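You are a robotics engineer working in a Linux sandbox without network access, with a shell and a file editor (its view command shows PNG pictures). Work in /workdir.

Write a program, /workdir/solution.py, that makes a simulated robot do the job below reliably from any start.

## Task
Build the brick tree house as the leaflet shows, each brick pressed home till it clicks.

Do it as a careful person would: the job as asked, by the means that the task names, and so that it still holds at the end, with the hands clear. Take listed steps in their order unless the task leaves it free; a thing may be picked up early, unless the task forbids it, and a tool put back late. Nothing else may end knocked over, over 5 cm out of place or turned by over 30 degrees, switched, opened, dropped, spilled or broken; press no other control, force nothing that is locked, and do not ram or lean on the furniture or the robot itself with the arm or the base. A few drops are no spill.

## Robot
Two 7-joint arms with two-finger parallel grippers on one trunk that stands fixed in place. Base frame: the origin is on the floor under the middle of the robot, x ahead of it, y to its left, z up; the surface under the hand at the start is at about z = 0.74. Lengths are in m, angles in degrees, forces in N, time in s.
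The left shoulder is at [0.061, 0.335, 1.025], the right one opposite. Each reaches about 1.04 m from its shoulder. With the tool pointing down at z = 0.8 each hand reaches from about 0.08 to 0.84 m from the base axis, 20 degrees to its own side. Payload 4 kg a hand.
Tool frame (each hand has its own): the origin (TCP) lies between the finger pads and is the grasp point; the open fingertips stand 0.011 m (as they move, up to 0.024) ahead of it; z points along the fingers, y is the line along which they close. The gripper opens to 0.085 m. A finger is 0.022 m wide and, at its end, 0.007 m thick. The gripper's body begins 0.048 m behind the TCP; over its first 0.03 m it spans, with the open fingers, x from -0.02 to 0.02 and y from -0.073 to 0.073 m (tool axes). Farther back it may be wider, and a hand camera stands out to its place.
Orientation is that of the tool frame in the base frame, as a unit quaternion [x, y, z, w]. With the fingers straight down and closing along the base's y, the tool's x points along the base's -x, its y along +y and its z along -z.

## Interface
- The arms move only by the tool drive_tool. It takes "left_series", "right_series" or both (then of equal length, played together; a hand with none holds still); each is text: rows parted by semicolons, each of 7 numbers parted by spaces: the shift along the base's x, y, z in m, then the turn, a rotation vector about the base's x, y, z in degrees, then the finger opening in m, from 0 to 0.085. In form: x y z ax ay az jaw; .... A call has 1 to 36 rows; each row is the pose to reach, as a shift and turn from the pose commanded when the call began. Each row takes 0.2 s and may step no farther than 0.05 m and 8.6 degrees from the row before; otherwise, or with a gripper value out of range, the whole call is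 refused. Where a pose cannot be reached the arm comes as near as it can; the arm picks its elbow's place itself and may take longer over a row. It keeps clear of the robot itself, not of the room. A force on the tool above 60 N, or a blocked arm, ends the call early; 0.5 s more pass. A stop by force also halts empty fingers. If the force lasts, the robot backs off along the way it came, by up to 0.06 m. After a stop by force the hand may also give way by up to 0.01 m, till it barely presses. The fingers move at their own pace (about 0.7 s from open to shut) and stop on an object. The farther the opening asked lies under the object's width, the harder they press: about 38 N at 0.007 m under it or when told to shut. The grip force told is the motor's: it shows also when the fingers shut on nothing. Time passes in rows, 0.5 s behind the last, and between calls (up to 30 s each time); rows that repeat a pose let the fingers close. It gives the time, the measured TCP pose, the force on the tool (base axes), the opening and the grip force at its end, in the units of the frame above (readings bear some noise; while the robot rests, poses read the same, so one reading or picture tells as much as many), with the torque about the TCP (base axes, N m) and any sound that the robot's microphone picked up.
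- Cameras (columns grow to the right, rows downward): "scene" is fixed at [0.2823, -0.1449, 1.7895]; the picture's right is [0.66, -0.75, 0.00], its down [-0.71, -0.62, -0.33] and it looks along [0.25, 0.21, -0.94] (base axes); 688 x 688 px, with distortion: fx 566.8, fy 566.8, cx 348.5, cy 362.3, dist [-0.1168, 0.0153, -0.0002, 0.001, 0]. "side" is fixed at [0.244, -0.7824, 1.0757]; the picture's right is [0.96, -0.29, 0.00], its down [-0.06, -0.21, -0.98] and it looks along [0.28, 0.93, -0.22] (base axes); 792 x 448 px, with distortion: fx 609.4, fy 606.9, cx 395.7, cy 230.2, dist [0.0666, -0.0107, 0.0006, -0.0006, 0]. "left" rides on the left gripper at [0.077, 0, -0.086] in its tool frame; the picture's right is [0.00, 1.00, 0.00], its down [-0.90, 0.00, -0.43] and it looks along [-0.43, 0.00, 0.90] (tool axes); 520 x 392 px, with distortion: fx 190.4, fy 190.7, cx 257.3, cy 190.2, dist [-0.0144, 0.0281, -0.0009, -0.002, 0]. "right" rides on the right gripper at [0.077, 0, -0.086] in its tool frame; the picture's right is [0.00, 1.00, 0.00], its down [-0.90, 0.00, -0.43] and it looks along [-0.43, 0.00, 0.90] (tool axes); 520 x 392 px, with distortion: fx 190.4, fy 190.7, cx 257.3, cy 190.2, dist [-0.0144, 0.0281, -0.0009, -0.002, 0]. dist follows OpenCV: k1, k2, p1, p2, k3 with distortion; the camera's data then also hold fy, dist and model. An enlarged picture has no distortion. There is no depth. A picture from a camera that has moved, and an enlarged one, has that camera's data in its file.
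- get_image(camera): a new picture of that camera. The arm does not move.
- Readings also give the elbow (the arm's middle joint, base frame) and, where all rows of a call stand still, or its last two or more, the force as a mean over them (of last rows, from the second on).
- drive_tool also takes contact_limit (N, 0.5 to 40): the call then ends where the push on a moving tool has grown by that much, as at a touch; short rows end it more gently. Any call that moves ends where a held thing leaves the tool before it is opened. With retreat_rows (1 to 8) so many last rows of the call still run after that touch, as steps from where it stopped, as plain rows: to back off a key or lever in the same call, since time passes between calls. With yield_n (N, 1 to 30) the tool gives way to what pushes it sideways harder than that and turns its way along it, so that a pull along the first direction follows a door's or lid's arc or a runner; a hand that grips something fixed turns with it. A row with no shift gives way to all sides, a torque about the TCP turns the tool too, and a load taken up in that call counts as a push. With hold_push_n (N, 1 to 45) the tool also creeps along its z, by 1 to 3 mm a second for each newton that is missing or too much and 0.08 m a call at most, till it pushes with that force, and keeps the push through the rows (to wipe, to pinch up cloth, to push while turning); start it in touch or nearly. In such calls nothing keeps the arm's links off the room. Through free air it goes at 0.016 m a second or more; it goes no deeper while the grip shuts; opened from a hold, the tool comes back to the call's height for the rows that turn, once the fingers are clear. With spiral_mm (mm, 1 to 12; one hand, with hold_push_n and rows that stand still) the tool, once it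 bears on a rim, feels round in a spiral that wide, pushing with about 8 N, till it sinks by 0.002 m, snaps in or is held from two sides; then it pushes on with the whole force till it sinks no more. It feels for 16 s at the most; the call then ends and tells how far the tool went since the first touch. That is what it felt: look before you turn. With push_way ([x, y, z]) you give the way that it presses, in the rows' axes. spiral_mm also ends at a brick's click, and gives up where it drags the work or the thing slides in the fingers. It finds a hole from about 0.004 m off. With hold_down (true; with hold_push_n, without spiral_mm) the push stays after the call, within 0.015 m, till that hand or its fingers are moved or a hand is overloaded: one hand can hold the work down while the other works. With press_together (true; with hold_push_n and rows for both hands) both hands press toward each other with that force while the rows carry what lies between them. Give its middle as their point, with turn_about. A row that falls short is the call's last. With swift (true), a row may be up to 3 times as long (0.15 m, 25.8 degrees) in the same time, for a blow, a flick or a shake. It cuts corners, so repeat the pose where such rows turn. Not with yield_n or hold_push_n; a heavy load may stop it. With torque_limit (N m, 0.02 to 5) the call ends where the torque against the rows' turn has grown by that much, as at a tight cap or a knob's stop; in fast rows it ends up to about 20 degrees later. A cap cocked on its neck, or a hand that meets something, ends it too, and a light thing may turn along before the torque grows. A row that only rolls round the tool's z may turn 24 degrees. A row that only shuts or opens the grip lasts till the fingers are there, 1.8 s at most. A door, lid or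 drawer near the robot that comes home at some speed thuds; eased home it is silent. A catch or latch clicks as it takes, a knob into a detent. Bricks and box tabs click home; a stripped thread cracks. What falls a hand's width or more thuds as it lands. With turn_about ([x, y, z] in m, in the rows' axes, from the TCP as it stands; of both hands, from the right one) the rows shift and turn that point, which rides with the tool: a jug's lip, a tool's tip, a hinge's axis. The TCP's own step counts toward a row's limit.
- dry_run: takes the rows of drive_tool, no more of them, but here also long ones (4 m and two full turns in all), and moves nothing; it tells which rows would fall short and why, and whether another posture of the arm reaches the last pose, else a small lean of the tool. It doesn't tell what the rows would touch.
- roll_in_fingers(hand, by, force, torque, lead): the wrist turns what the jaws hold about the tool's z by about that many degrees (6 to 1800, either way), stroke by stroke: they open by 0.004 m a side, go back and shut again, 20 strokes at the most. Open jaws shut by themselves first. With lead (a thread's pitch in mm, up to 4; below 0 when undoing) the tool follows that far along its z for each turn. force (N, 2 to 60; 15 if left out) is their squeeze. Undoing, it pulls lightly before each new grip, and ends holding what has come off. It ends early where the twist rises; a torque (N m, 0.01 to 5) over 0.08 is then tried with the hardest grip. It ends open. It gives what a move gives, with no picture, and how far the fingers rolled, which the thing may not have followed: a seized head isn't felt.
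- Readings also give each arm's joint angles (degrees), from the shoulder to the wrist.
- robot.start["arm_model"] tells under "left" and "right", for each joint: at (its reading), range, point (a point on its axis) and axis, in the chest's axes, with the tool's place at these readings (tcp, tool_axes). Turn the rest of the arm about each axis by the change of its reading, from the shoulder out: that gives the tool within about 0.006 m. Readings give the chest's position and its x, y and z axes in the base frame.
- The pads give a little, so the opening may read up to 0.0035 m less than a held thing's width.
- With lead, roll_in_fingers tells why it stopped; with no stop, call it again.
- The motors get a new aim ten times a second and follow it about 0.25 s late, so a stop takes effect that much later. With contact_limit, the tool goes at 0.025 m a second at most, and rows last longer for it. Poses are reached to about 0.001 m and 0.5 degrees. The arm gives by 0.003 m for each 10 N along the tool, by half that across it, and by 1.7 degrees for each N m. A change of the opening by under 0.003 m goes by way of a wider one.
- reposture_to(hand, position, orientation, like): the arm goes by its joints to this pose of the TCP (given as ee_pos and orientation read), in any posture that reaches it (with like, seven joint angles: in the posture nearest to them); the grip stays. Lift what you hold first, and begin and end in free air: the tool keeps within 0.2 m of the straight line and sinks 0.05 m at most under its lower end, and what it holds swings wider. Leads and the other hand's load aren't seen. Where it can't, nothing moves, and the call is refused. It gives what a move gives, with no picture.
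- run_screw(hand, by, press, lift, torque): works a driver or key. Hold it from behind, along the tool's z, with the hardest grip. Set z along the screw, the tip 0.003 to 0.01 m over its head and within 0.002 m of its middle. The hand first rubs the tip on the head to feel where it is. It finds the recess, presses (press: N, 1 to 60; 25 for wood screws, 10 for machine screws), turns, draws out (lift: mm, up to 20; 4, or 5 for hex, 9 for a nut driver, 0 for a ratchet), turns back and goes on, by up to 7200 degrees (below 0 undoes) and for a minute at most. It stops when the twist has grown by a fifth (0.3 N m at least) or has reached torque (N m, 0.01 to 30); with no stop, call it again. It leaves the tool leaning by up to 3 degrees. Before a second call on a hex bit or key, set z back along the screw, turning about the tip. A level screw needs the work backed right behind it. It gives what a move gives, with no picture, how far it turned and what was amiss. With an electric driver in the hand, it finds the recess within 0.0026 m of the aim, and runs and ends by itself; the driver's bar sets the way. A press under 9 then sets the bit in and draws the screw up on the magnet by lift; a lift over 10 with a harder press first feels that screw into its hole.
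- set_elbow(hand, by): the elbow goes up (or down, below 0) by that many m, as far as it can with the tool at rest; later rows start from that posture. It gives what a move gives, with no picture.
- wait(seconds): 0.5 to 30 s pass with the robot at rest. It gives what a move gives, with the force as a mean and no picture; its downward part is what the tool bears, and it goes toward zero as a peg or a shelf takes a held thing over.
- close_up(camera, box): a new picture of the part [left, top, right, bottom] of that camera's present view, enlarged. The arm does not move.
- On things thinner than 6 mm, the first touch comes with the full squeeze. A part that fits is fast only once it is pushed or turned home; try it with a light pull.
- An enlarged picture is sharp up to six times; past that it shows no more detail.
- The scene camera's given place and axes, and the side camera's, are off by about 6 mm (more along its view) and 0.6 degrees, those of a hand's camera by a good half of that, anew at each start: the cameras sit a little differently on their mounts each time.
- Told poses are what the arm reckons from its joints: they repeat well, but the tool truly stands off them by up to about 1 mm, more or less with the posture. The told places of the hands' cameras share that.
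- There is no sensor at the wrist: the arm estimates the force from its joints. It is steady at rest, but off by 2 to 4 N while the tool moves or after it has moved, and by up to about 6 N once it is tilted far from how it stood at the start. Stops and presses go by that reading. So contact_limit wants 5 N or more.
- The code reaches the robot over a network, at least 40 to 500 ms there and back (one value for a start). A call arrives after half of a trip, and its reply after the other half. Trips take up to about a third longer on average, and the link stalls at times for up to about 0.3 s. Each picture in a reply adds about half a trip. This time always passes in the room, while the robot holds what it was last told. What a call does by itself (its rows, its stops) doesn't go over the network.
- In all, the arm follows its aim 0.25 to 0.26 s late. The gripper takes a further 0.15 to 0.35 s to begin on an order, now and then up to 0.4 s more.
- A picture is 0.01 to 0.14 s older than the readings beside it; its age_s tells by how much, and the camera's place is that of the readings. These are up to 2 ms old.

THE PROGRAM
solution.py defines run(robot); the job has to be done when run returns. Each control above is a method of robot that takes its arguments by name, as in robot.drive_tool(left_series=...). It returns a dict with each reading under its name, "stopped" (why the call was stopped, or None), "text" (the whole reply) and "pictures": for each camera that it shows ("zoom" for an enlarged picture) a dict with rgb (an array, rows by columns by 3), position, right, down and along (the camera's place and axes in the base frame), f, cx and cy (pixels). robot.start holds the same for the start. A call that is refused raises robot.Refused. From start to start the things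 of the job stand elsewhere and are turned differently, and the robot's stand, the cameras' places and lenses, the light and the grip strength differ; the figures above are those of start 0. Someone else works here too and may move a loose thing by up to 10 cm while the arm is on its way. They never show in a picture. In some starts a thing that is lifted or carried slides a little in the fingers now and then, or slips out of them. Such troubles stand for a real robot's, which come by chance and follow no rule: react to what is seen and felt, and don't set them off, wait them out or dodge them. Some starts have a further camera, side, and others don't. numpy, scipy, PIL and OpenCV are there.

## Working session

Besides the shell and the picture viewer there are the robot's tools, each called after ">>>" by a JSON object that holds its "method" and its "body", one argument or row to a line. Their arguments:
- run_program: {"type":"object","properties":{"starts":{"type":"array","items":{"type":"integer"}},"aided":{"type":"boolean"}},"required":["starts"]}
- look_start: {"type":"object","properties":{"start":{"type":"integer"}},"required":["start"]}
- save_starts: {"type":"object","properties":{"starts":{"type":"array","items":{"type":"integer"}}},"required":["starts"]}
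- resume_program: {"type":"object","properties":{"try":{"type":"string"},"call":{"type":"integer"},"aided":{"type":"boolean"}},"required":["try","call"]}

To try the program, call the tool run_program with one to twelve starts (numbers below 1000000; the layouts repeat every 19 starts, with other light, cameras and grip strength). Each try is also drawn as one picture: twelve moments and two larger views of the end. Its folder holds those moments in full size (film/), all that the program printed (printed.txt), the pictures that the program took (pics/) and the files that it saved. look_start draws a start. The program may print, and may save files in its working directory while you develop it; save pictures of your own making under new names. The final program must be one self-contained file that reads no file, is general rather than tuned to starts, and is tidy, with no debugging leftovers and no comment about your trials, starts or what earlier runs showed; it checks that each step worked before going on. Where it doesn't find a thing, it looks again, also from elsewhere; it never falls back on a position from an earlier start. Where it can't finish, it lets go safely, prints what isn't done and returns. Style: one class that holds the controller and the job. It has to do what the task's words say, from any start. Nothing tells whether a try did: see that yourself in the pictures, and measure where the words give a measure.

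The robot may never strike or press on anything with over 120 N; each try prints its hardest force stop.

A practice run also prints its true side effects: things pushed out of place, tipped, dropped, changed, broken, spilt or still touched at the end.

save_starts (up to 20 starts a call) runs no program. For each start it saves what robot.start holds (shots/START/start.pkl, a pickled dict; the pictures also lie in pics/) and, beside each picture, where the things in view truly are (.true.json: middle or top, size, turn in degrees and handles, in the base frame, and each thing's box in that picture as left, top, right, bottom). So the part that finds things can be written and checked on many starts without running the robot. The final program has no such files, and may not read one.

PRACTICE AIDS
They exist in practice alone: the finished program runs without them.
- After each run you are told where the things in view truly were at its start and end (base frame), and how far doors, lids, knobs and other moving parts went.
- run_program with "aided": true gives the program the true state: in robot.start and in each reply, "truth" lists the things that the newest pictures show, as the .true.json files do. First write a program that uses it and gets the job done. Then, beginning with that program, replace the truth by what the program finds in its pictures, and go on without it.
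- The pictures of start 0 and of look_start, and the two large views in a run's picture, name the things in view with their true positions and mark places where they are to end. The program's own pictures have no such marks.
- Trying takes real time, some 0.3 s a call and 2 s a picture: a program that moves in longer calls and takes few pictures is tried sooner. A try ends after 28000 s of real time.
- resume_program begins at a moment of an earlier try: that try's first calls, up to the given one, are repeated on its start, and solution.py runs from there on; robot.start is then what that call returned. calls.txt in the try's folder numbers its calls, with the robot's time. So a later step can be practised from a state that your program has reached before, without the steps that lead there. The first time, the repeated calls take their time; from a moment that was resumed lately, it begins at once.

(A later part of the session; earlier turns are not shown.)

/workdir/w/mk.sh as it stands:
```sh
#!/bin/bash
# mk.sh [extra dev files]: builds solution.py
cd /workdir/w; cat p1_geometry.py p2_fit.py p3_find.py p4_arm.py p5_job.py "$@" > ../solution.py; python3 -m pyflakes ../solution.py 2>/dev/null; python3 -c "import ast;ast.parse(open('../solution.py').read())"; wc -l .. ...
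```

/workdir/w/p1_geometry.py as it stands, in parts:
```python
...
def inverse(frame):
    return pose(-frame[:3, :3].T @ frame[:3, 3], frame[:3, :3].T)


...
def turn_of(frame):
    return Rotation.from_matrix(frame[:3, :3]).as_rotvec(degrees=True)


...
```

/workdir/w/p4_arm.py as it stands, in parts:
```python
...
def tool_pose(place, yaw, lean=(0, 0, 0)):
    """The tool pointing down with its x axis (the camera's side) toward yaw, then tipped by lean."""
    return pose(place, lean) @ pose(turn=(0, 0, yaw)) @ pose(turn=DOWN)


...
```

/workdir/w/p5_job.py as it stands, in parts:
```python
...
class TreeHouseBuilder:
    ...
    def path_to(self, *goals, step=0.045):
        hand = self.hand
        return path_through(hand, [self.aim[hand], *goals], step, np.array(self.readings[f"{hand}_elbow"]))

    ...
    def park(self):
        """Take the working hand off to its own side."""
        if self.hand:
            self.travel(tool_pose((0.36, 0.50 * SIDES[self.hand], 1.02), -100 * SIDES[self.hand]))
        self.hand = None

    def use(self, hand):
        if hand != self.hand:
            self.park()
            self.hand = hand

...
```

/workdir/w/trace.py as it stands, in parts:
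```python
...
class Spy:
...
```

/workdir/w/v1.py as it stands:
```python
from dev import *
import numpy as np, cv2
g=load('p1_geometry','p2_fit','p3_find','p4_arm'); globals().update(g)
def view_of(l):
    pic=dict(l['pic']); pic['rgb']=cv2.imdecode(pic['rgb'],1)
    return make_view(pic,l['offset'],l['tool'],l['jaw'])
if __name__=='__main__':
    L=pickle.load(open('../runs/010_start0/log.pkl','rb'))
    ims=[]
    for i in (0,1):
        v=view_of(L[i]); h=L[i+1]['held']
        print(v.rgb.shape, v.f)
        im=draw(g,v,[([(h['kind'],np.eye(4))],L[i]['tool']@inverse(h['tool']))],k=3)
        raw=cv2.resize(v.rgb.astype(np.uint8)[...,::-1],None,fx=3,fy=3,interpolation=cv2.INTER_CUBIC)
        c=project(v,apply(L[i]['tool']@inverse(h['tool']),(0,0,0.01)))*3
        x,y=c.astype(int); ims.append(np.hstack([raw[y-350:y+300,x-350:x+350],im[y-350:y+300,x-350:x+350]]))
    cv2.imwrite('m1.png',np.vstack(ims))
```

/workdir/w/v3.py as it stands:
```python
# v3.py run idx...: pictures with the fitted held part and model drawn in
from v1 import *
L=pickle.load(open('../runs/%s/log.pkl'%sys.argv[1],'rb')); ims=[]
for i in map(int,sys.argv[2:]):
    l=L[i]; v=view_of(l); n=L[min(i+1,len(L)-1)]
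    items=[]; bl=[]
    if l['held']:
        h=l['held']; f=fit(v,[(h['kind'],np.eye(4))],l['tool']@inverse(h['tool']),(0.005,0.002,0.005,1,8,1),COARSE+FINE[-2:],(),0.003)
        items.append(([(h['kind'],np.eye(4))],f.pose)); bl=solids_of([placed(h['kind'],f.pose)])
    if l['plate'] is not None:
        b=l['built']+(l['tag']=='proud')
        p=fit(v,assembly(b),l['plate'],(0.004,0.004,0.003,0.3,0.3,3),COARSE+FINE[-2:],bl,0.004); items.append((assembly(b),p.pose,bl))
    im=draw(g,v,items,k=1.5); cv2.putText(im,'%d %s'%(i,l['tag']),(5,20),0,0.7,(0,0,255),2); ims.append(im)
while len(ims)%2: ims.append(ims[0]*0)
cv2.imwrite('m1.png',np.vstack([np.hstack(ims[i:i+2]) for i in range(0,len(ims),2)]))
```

View /workdir/w/m1.png

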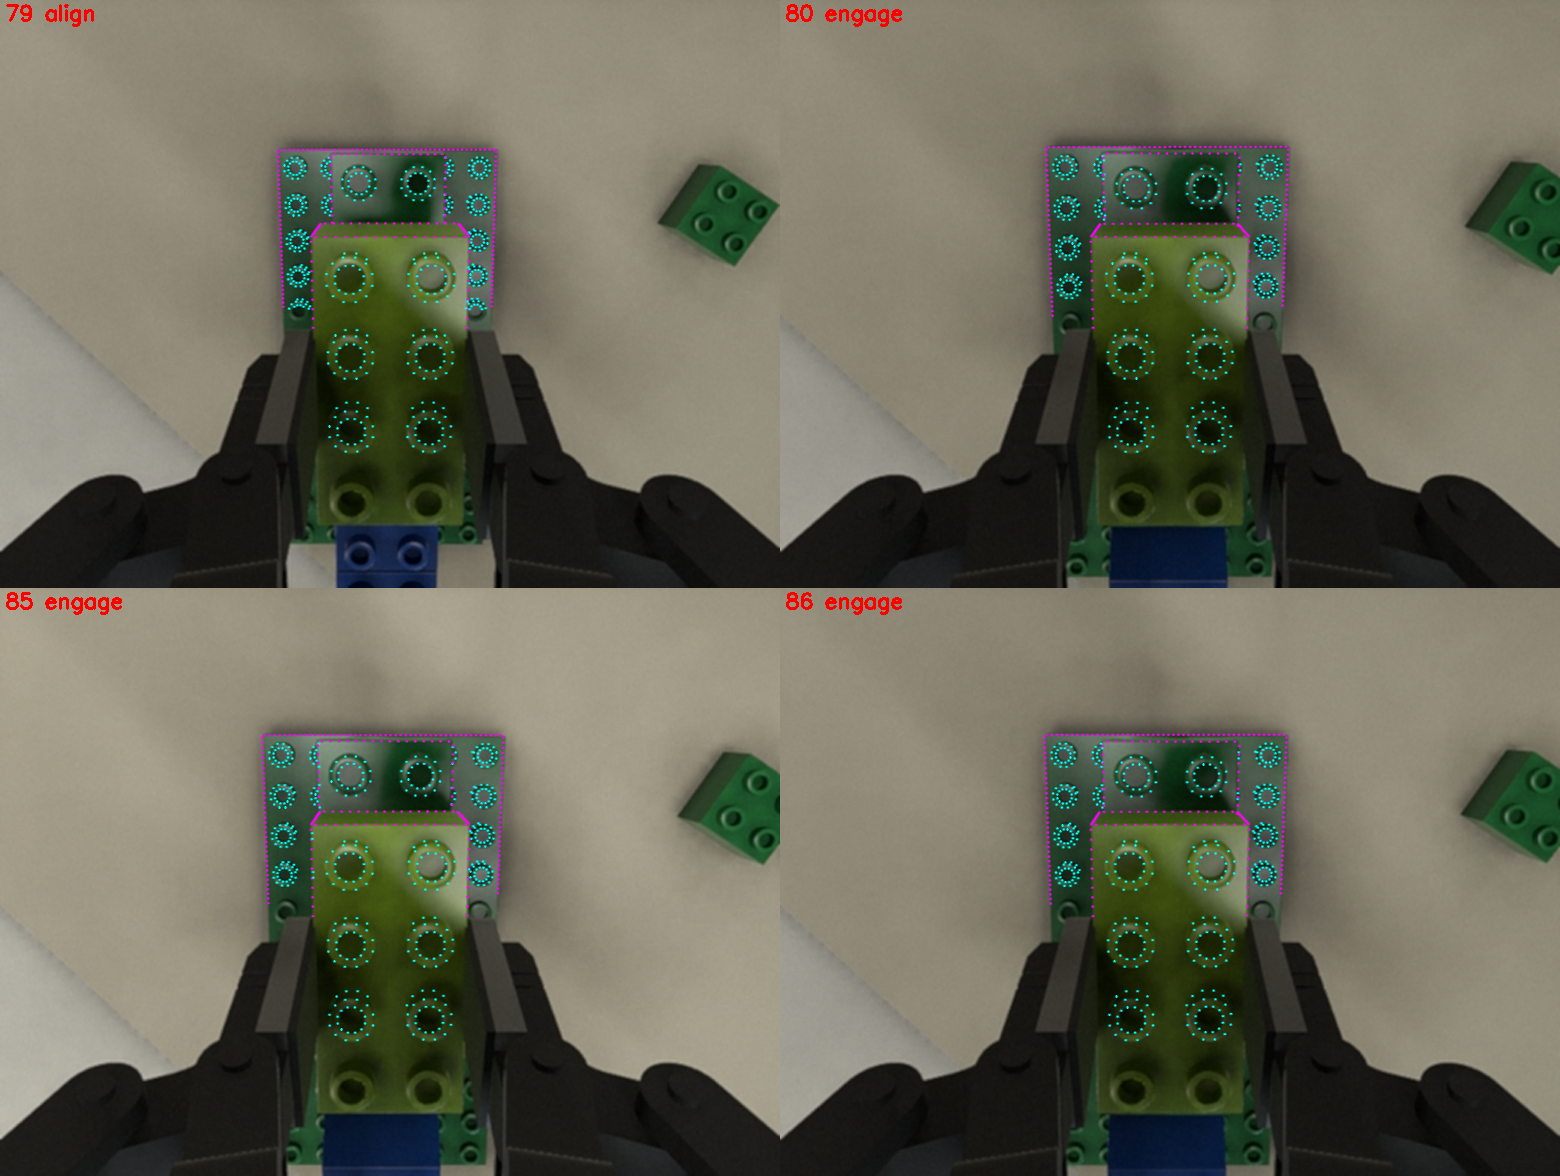

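```bash
cd /workdir/w; python3 v3.py 016_start12 127 128 131 132; grep -n -A64 'SEAT 14' ../runs/016_start12/trace.txt | grep 'drive\|GAUGE\|plate fit\|held\|PR' | sed 's/ T \[[^]]*\]//' | cut -c1-170 | head -52
```

```text
480- 1038 c482     held scores 0.78 0.78 0.77 0.78 0.46 0.78 moved(tool axes) [ 0.5 -0.2 -0.4] [ 0.7  0.7 -0.4]
481- 1038 c482     plate fit 0.56 rim 0.61 n 855 moved [ 0.   0.  -0.3] [-0.1 -0.   0.2]
482- 1038 c482     GAUGE align 14 off(tool xy) -0.74 -1.20 beside 1.55 above 30.11 30.41 turn [ 0.4  0.6 -0.2]
483- 1040 c483     drive engage left to [630.9  82.1 918.2] err [ 0.9  0.3 -0.5] 0.3deg F [-1.4, 3.1, -0.1] w 0.0316  []
484- 1043 c484     drive engage left to [629.3  80.6 911.4] err [1.3 0.8 0.8] 0.3deg F [-0.8, 4.1, 1.4] w 0.0316  []
486- 1043 c485     held scores 0.78 0.78 0.77 0.78 0.41 0.77 moved(tool axes) [-0.5 -0.6 -0.3] [0.2 0.  0.1]
487- 1043 c485     plate fit 0.61 rim 0.63 n 754 moved [-0.3 -0.3 -0.2] [ 0.   0.  -0.4]
488- 1043 c485     GAUGE engage 14 off(tool xy) -0.56 0.40 beside 0.72 above 2.77 3.01 turn [ 0.6  0.2 -0.3]
489- 1044 c486     drive engage left to [629.9  80.4 916.4] err [ 1.4  0.8 -0.1] 0.4deg F [-0.7, 3.5, -0.8] w 0.0316  []
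490- 1046 c487     drive engage left to [629.5  79.7 911.4] err [1.3 0.2 1.9] 0.4deg F [-1.5, 4.8, 2.3] w 0.0316  []
492- 1046 c488     held scores 0.79 0.79 0.78 0.79 0.46 0.79 moved(tool axes) [-0.   0.5  0. ] [0.1 0.1 0. ]
493- 1046 c488     plate fit 0.61 rim 0.65 n 753 moved [-0.9  0.4  0.3] [-0.  -0.  -0.3]
494- 1046 c488     GAUGE engage 14 off(tool xy) 0.28 -0.59 beside 0.80 above 3.67 3.78 turn [ 0.2 -0.2 -0.4]
495- 1048 c489     drive engage left to [630.1  79.5 916.4] err [ 1.3  0.5 -0.2] 0.4deg F [-0.5, 3.8, -1.1] w 0.0316  []
496- 1050 c490     drive engage left to [629.2  80.4 911.4] err [1.6 0.8 1. ] 0.3deg F [-0.5, 3.2, 2.2] w 0.0316  []
498- 1050 c491     held scores 0.78 0.78 0.77 0.78 0.47 0.78 moved(tool axes) [ 0.1 -0.1  0.2] [ 0.  -0.1  0. ]
499- 1050 c491     plate fit 0.64 rim 0.70 n 749 moved [-0.1 -0.  -0.1] [ 0.   0.  -0.3]
500- 1050 c491     GAUGE engage 14 off(tool xy) -0.50 0.39 beside 0.61 above 2.71 2.77 turn [-0.   0.2 -0.1]
501- 1052 c492     drive engage left to [629.9  80.2 916.4] err [1.2 0.6 0.5] 0.2deg F [-1.2, 3.8, -1.3] w 0.0316  []
502- 1054 c493     drive engage left to [629.2  79.8 911.4] err [1.5 0.4 1.7] 0.2deg F [0.0, 3.4, 1.0] w 0.0316  []
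504- 1054 c494     held scores 0.78 0.78 0.77 0.78 0.46 0.78 moved(tool axes) [-0.  -0.1 -0.1] [-0.1  0.1 -0.1]
505- 1054 c494     plate fit 0.63 rim 0.70 n 754 moved [-0.8  0.6 -0.1] [ 0.   0.  -0.2]
506- 1054 c494     GAUGE engage 14 off(tool xy) 0.15 -0.73 beside 0.88 above 3.53 3.70 turn [-0.3 -0.3 -0.2]
508- 1056 c495     drive press left to [628.4  80.1 907.4] err [2.2 0.2 5.7] 0.3deg F [0.4, 3.6, 6.3] w 0.0316  []
509- 1057 c496     drive press left to [627.6  80.5 903.4] err [ 2.8 -0.1  9.7] 0.7deg F [0.9, 3.5, 10.9] w 0.0316  []
510- 1059 c497     drive press left to [626.8  80.9 899.4] err [ 3.7 -0.5 13.6] 0.9deg F [0.8, 3.6, 15.8] w 0.0316  []
511- 1060 c498     drive press left to [626.   81.2 895.4] err [ 4.4 -1.  17.5] 1.3deg F [0.9, 4.8, 20.6] w 0.0316  []
512- 1061 c499     drive press left to [625.2  81.6 891.4] err [ 5.4 -1.4 21.3] 1.7deg F [0.0, 5.3, 25.6] w 0.0316  []
513- 1063 c500     drive press left to [624.4  81.9 887.4] err [ 6.4 -1.6 24.9] 2.1deg F [1.1, 5.1, 28.8] w 0.0316  []
514- 1064 c501     drive press left to [623.6  82.3 883.4] err [ 7.2 -2.1 26.1] 2.4deg F [1.9, 4.1, 30.1] w 0.0316  []
515- 1066 c502     drive press left to [622.8  82.7 879.4] err [ 7.8 -2.5 28.9] 2.6deg F [2.5, 4.6, 36.0] w 0.0316  []
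516- 1067 c503     drive press left to [622.   83.  875.4] err [ 8.6 -2.8 32.7] 3.0deg F [1.7, 3.5, 39.7] w 0.0316  []
517- 1068 c504     drive press left to [621.2  83.4 871.4] err [ 6.6 -2.3 25.7] 2.3deg F [-0.9, 2.0, 30.7] w 0.0316  []
518- 1070 c505     drive press left to [629.8  79.5 895.1] err [0.8 0.8 1.8] 0.6deg F [-1.2, 3.5, 2.3] w 0.0316  []
519- 1070 c505    PRESSED 14 sunk 13.1 F 40 grip 31.9 !! NO CLICK
521- 1074 c509     plate fit 0.56 rim 0.62 n 890 moved [ 1.2 -0.8 -0.3] [-0.1 -0.4 -0.2]
522- 1074 c509    PROUD 14 -0.30 scores ['0.81', '0.81'] clicks 14 real 1402 cpu 197
524- 1077 c510     drive tamp left to [621.5  67.4 949.2] err [ 0.8  0.7 -0.6] 0.3deg F [-0.4, 4.0, -1.4] w 0.0  []
525- 1078 c511     drive tamp left to [630.6  80.6 946.6] err [ 1.6  1.  -0. ] 0.3deg F [-0.8, 2.3, -1.2] w 0.0  []
526- 1080 c512     drive tamp left to [630.2  80.8 928.8] err [ 0.7  1.1 -0.8] 0.3deg F [-1.1, 2.2, 0.3] w 0.0  []
528- 1081 c513     drive press left to [629.2  81.2 923.8] err [2.  0.8 1.8] 0.3deg F [-1.2, 1.1, 2.3] w 0.0  []
529- 1083 c514     drive press left to [628.4  81.6 919.8] err [2.6 0.7 5.7] 0.6deg F [-0.7, 2.7, 7.0] w 0.0  []
530- 1084 c515     drive press left to [627.6  81.9 915.8] err [3.4 0.4 9.3] 0.8deg F [-2.2, 2.8, 11.3] w 0.0  ['heard: click']
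531- 1085 c516     drive press left to [630.6  80.6 923.1] err [1.  1.4 2. ] 0.3deg F [-3.3, 3.0, 4.6] w 0.0  []
532- 1085 c516    PRESSED 14 sunk 1.5 F 11 grip 27.6 clicked
533- 1086 c517     drive tamp left to [630.6  80.6 958.1] err [ 0.8  0.6 -0.6] 0.3deg F [-1.0, 2.4, -1.2] w 0.0  []
535- 1088 c519     plate fit 0.58 rim 0.65 n 892 moved [ 0.3  0.  -0. ] [ 0.   0.1 -0. ]
536- 1088 c519    PROUD 14 -0.53 scores ['0.82', '0.82'] clicks 15 real 1416 cpu 198
```

View /workdir/w/m1.png

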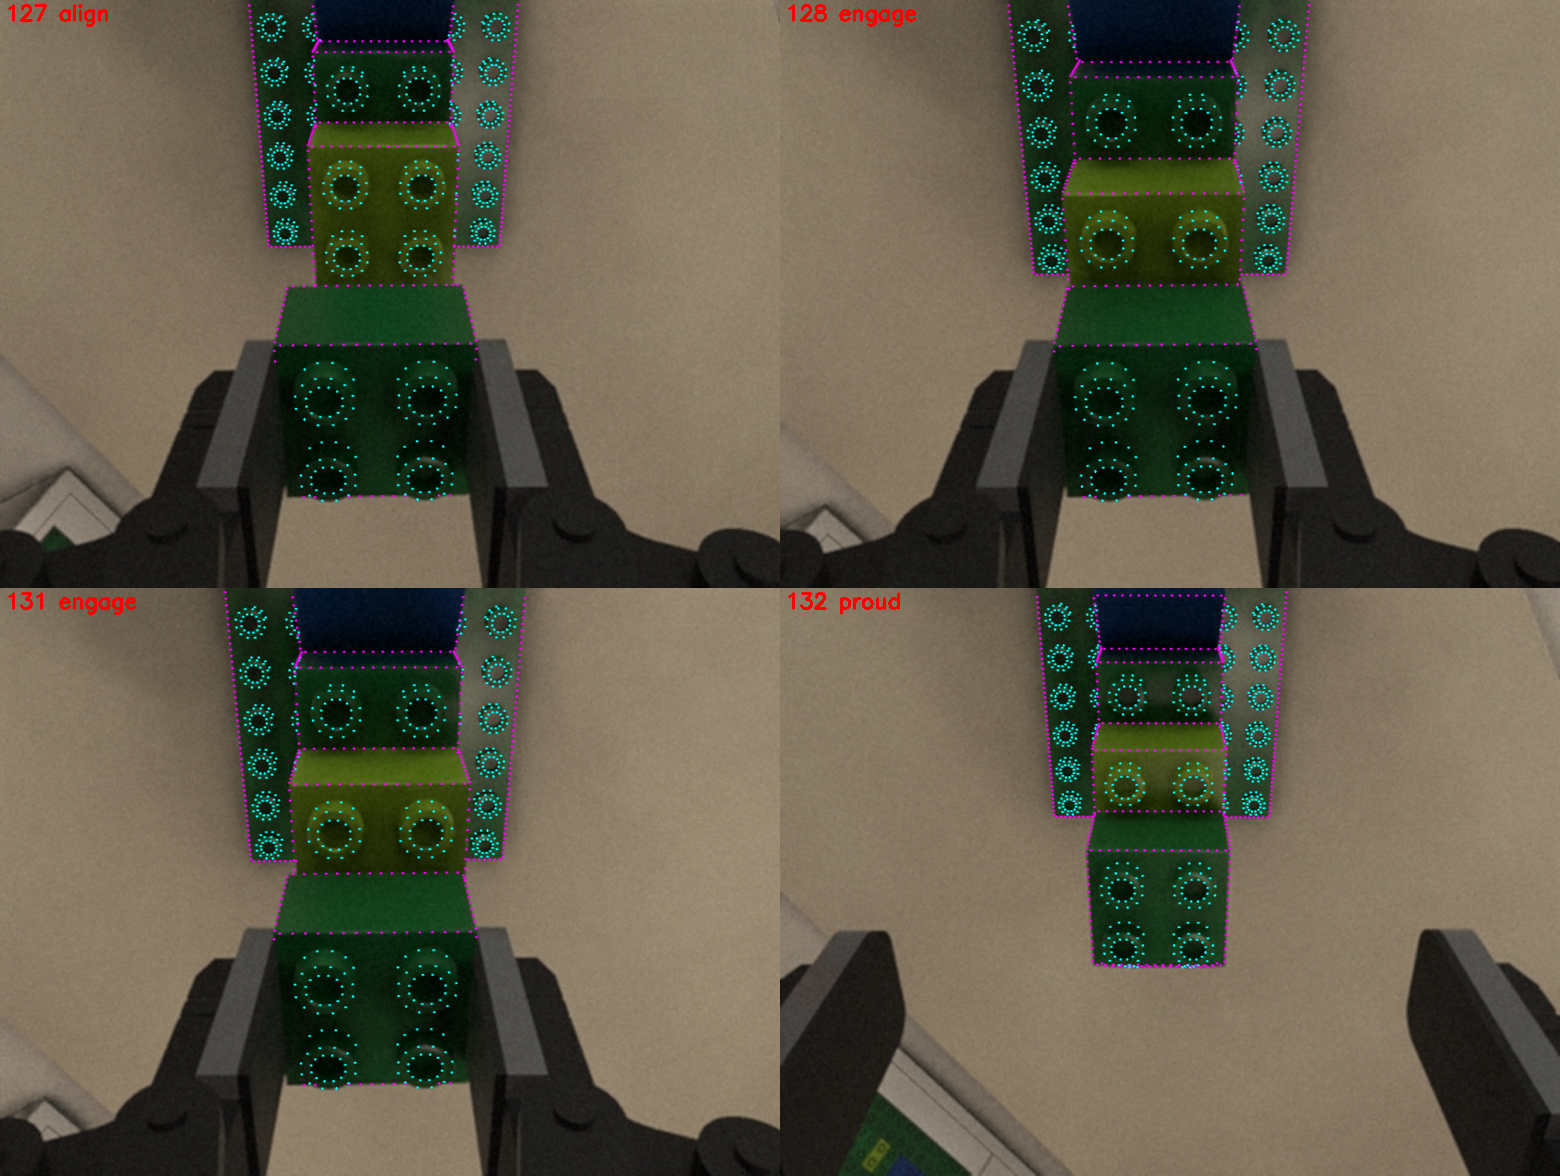

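```bash
cd /workdir/w; cat > e9.py <<'P'

def run(robot):
    b = B(Spy(robot)); b.hand = h = 'left'
    def dry(*goals):
        path = b.path_to(*goals); aim = b.aim[h]; path = path[::-1][::-(-len(path) // 36)][::-1]
        series = ";".join(" ".join(f"{value:.5f}" for value in (*(row - aim)[:3, 3], *turn_of(row @ inverse(aim)), 0.085)) for row in path)
        t = time.time(); r = robot.dry_run(left_series=series); print(len(path), '%.1fs' % (time.time() - t), [k[:30] for k in r], r['text'])
    dry(tool_pose((0.95, 0.3, 0.85), 0))
    dry(tool_pose((0.80, 0.3, 1.0), 0), tool_pose((0.75, 0.3, 0.8), 0))
    dry(tool_pose((0.511, 0.544, 0.95), -149, (15, -26, 0)), tool_pose((0.511, 0.544, 0.79), -149, (15, -26, 0)))
    dry(tool_pose((0.6, 0.3, 0.9), -140))
    dry(tool_pose((0.36, 0.50, 1.02), -100))
    b.park(); print(b.readings['left_joint angles'], b.readings['clock'])
    b.use('right'); b.park(); print(b.readings['right_joint angles'], b.readings['clock'])
P
./mk.sh trace.py e9.py
```

```text
1631 ../solution.py
```

>>> {"method": "run_program", "body": {
  "starts": [0]
}}

```text
start 0: the program ran to its end; ended at 6 s after 7 calls; force stops 0; side effects: none; picture: runs/018_start0/film.png
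truly, at the start (base frame, m): green base plate middle [0.593, 0.019, 0.756], turned -95.0 degrees; brown two-by-two brick middle [0.615, 0.409, 0.763], turned -118.0 degrees; brown two-by-two brick middle [0.521, 0.395, 0.763], turned 26.0 degrees; brown two-by-two brick middle [0.683, -0.064, 0.763], turned -110.0 degrees; brown two-by-two brick middle [0.784, 0.284, 0.763], turned 0.0 degrees; orange two-by-eight building plate middle [0.746, 0.138, 0.756], turned 82.0 degrees; red two-by-four brick middle [0.758, -0.038, 0.763], turned -17.0 degrees; brown two-by-two brick middle [0.826, 0.34, 0.763], turned -21.0 degrees; yellow two-by-two brick middle [0.527, 0.175, 0.763], turned -106.0 degrees; red two-by-two brick middle [0.462, -0.192, 0.752], turned -148.0 degrees; brown two-by-two brick middle [0.462, 0.322, 0.752], turned 13.0 degrees; blue two-by-two sloped brick middle [0.597, 0.162, 0.763], turned -147.0 degrees; blue two-by-two sloped brick middle [0.467, 0.022, 0.757], turned -90.0 degrees; green two-by-six brick middle [0.741, 0.029, 0.763], turned -10.0 degrees; light green two-by-four brick middle [0.569, -0.19, 0.763], turned -140.0 degrees; green two-by-two brick middle [0.491, -0.055, 0.763], turned 63.0 degrees
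truly, at the end (base frame, m): green base plate middle [0.593, 0.019, 0.756], turned -95.0 degrees; brown two-by-two brick middle [0.615, 0.409, 0.763], turned -118.0 degrees; brown two-by-two brick middle [0.521, 0.395, 0.763], turned 26.0 degrees; brown two-by-two brick middle [0.683, -0.064, 0.763], turned -110.0 degrees; brown two-by-two brick middle [0.784, 0.284, 0.763], turned 0.0 degrees; orange two-by-eight building plate middle [0.746, 0.138, 0.756], turned 82.0 degrees; red two-by-four brick middle [0.758, -0.038, 0.763], turned -17.0 degrees; brown two-by-two brick middle [0.826, 0.34, 0.763], turned -21.0 degrees; yellow two-by-two brick middle [0.527, 0.175, 0.763], turned -106.0 degrees; red two-by-two brick middle [0.462, -0.192, 0.752], turned -148.0 degrees; brown two-by-two brick middle [0.462, 0.322, 0.752], turned 13.0 degrees; blue two-by-two sloped brick middle [0.597, 0.162, 0.763], turned -147.0 degrees; blue two-by-two sloped brick middle [0.467, 0.022, 0.757], turned -90.0 degrees; green two-by-six brick middle [0.741, 0.029, 0.763], turned -10.0 degrees; light green two-by-four brick middle [0.569, -0.19, 0.763], turned -140.0 degrees; green two-by-two brick middle [0.491, -0.055, 0.763], turned 63.0 degrees
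23 0.7s ['stopped', 'text', 'left hand would fall short', 'pictures'] left hand would fall short: row 13, 14, 15, 16, 17, 18, 19, 20, 21, 22, 23 (row 13: joint 4 at its end (1 is at the shoulder); short by 0.007 m and 2.0 degrees; no clear posture reaches the last pose from here)
28 0.8s ['stopped', 'text', 'left hand would fall short', 'pictures'] left hand would fall short: row 18, 19, 20, 21, 22, 23, 24, 25 (row 18: joint 4 at its end (1 is at the shoulder); short by 0.008 m and 4.0 degrees; another posture of the arm reaches the last pose)
14 0.2s ['stopped', 'text', 'every row is in reach', 'pictures'] every row is in reach
5 0.2s ['stopped', 'text', 'every row is in reach', 'pictures'] every row is in reach
10 0.2s ['stopped', 'text', 'every row is in reach', 'pictures'] every row is in reach
[-33.5, 7.2, -4.2, 103.8, 0.5, 69.2, 129.1] 3.3
[-80.4, 16.0, -63.4, 102.4, 15.2, 71.2, 112.7] 6.3
```

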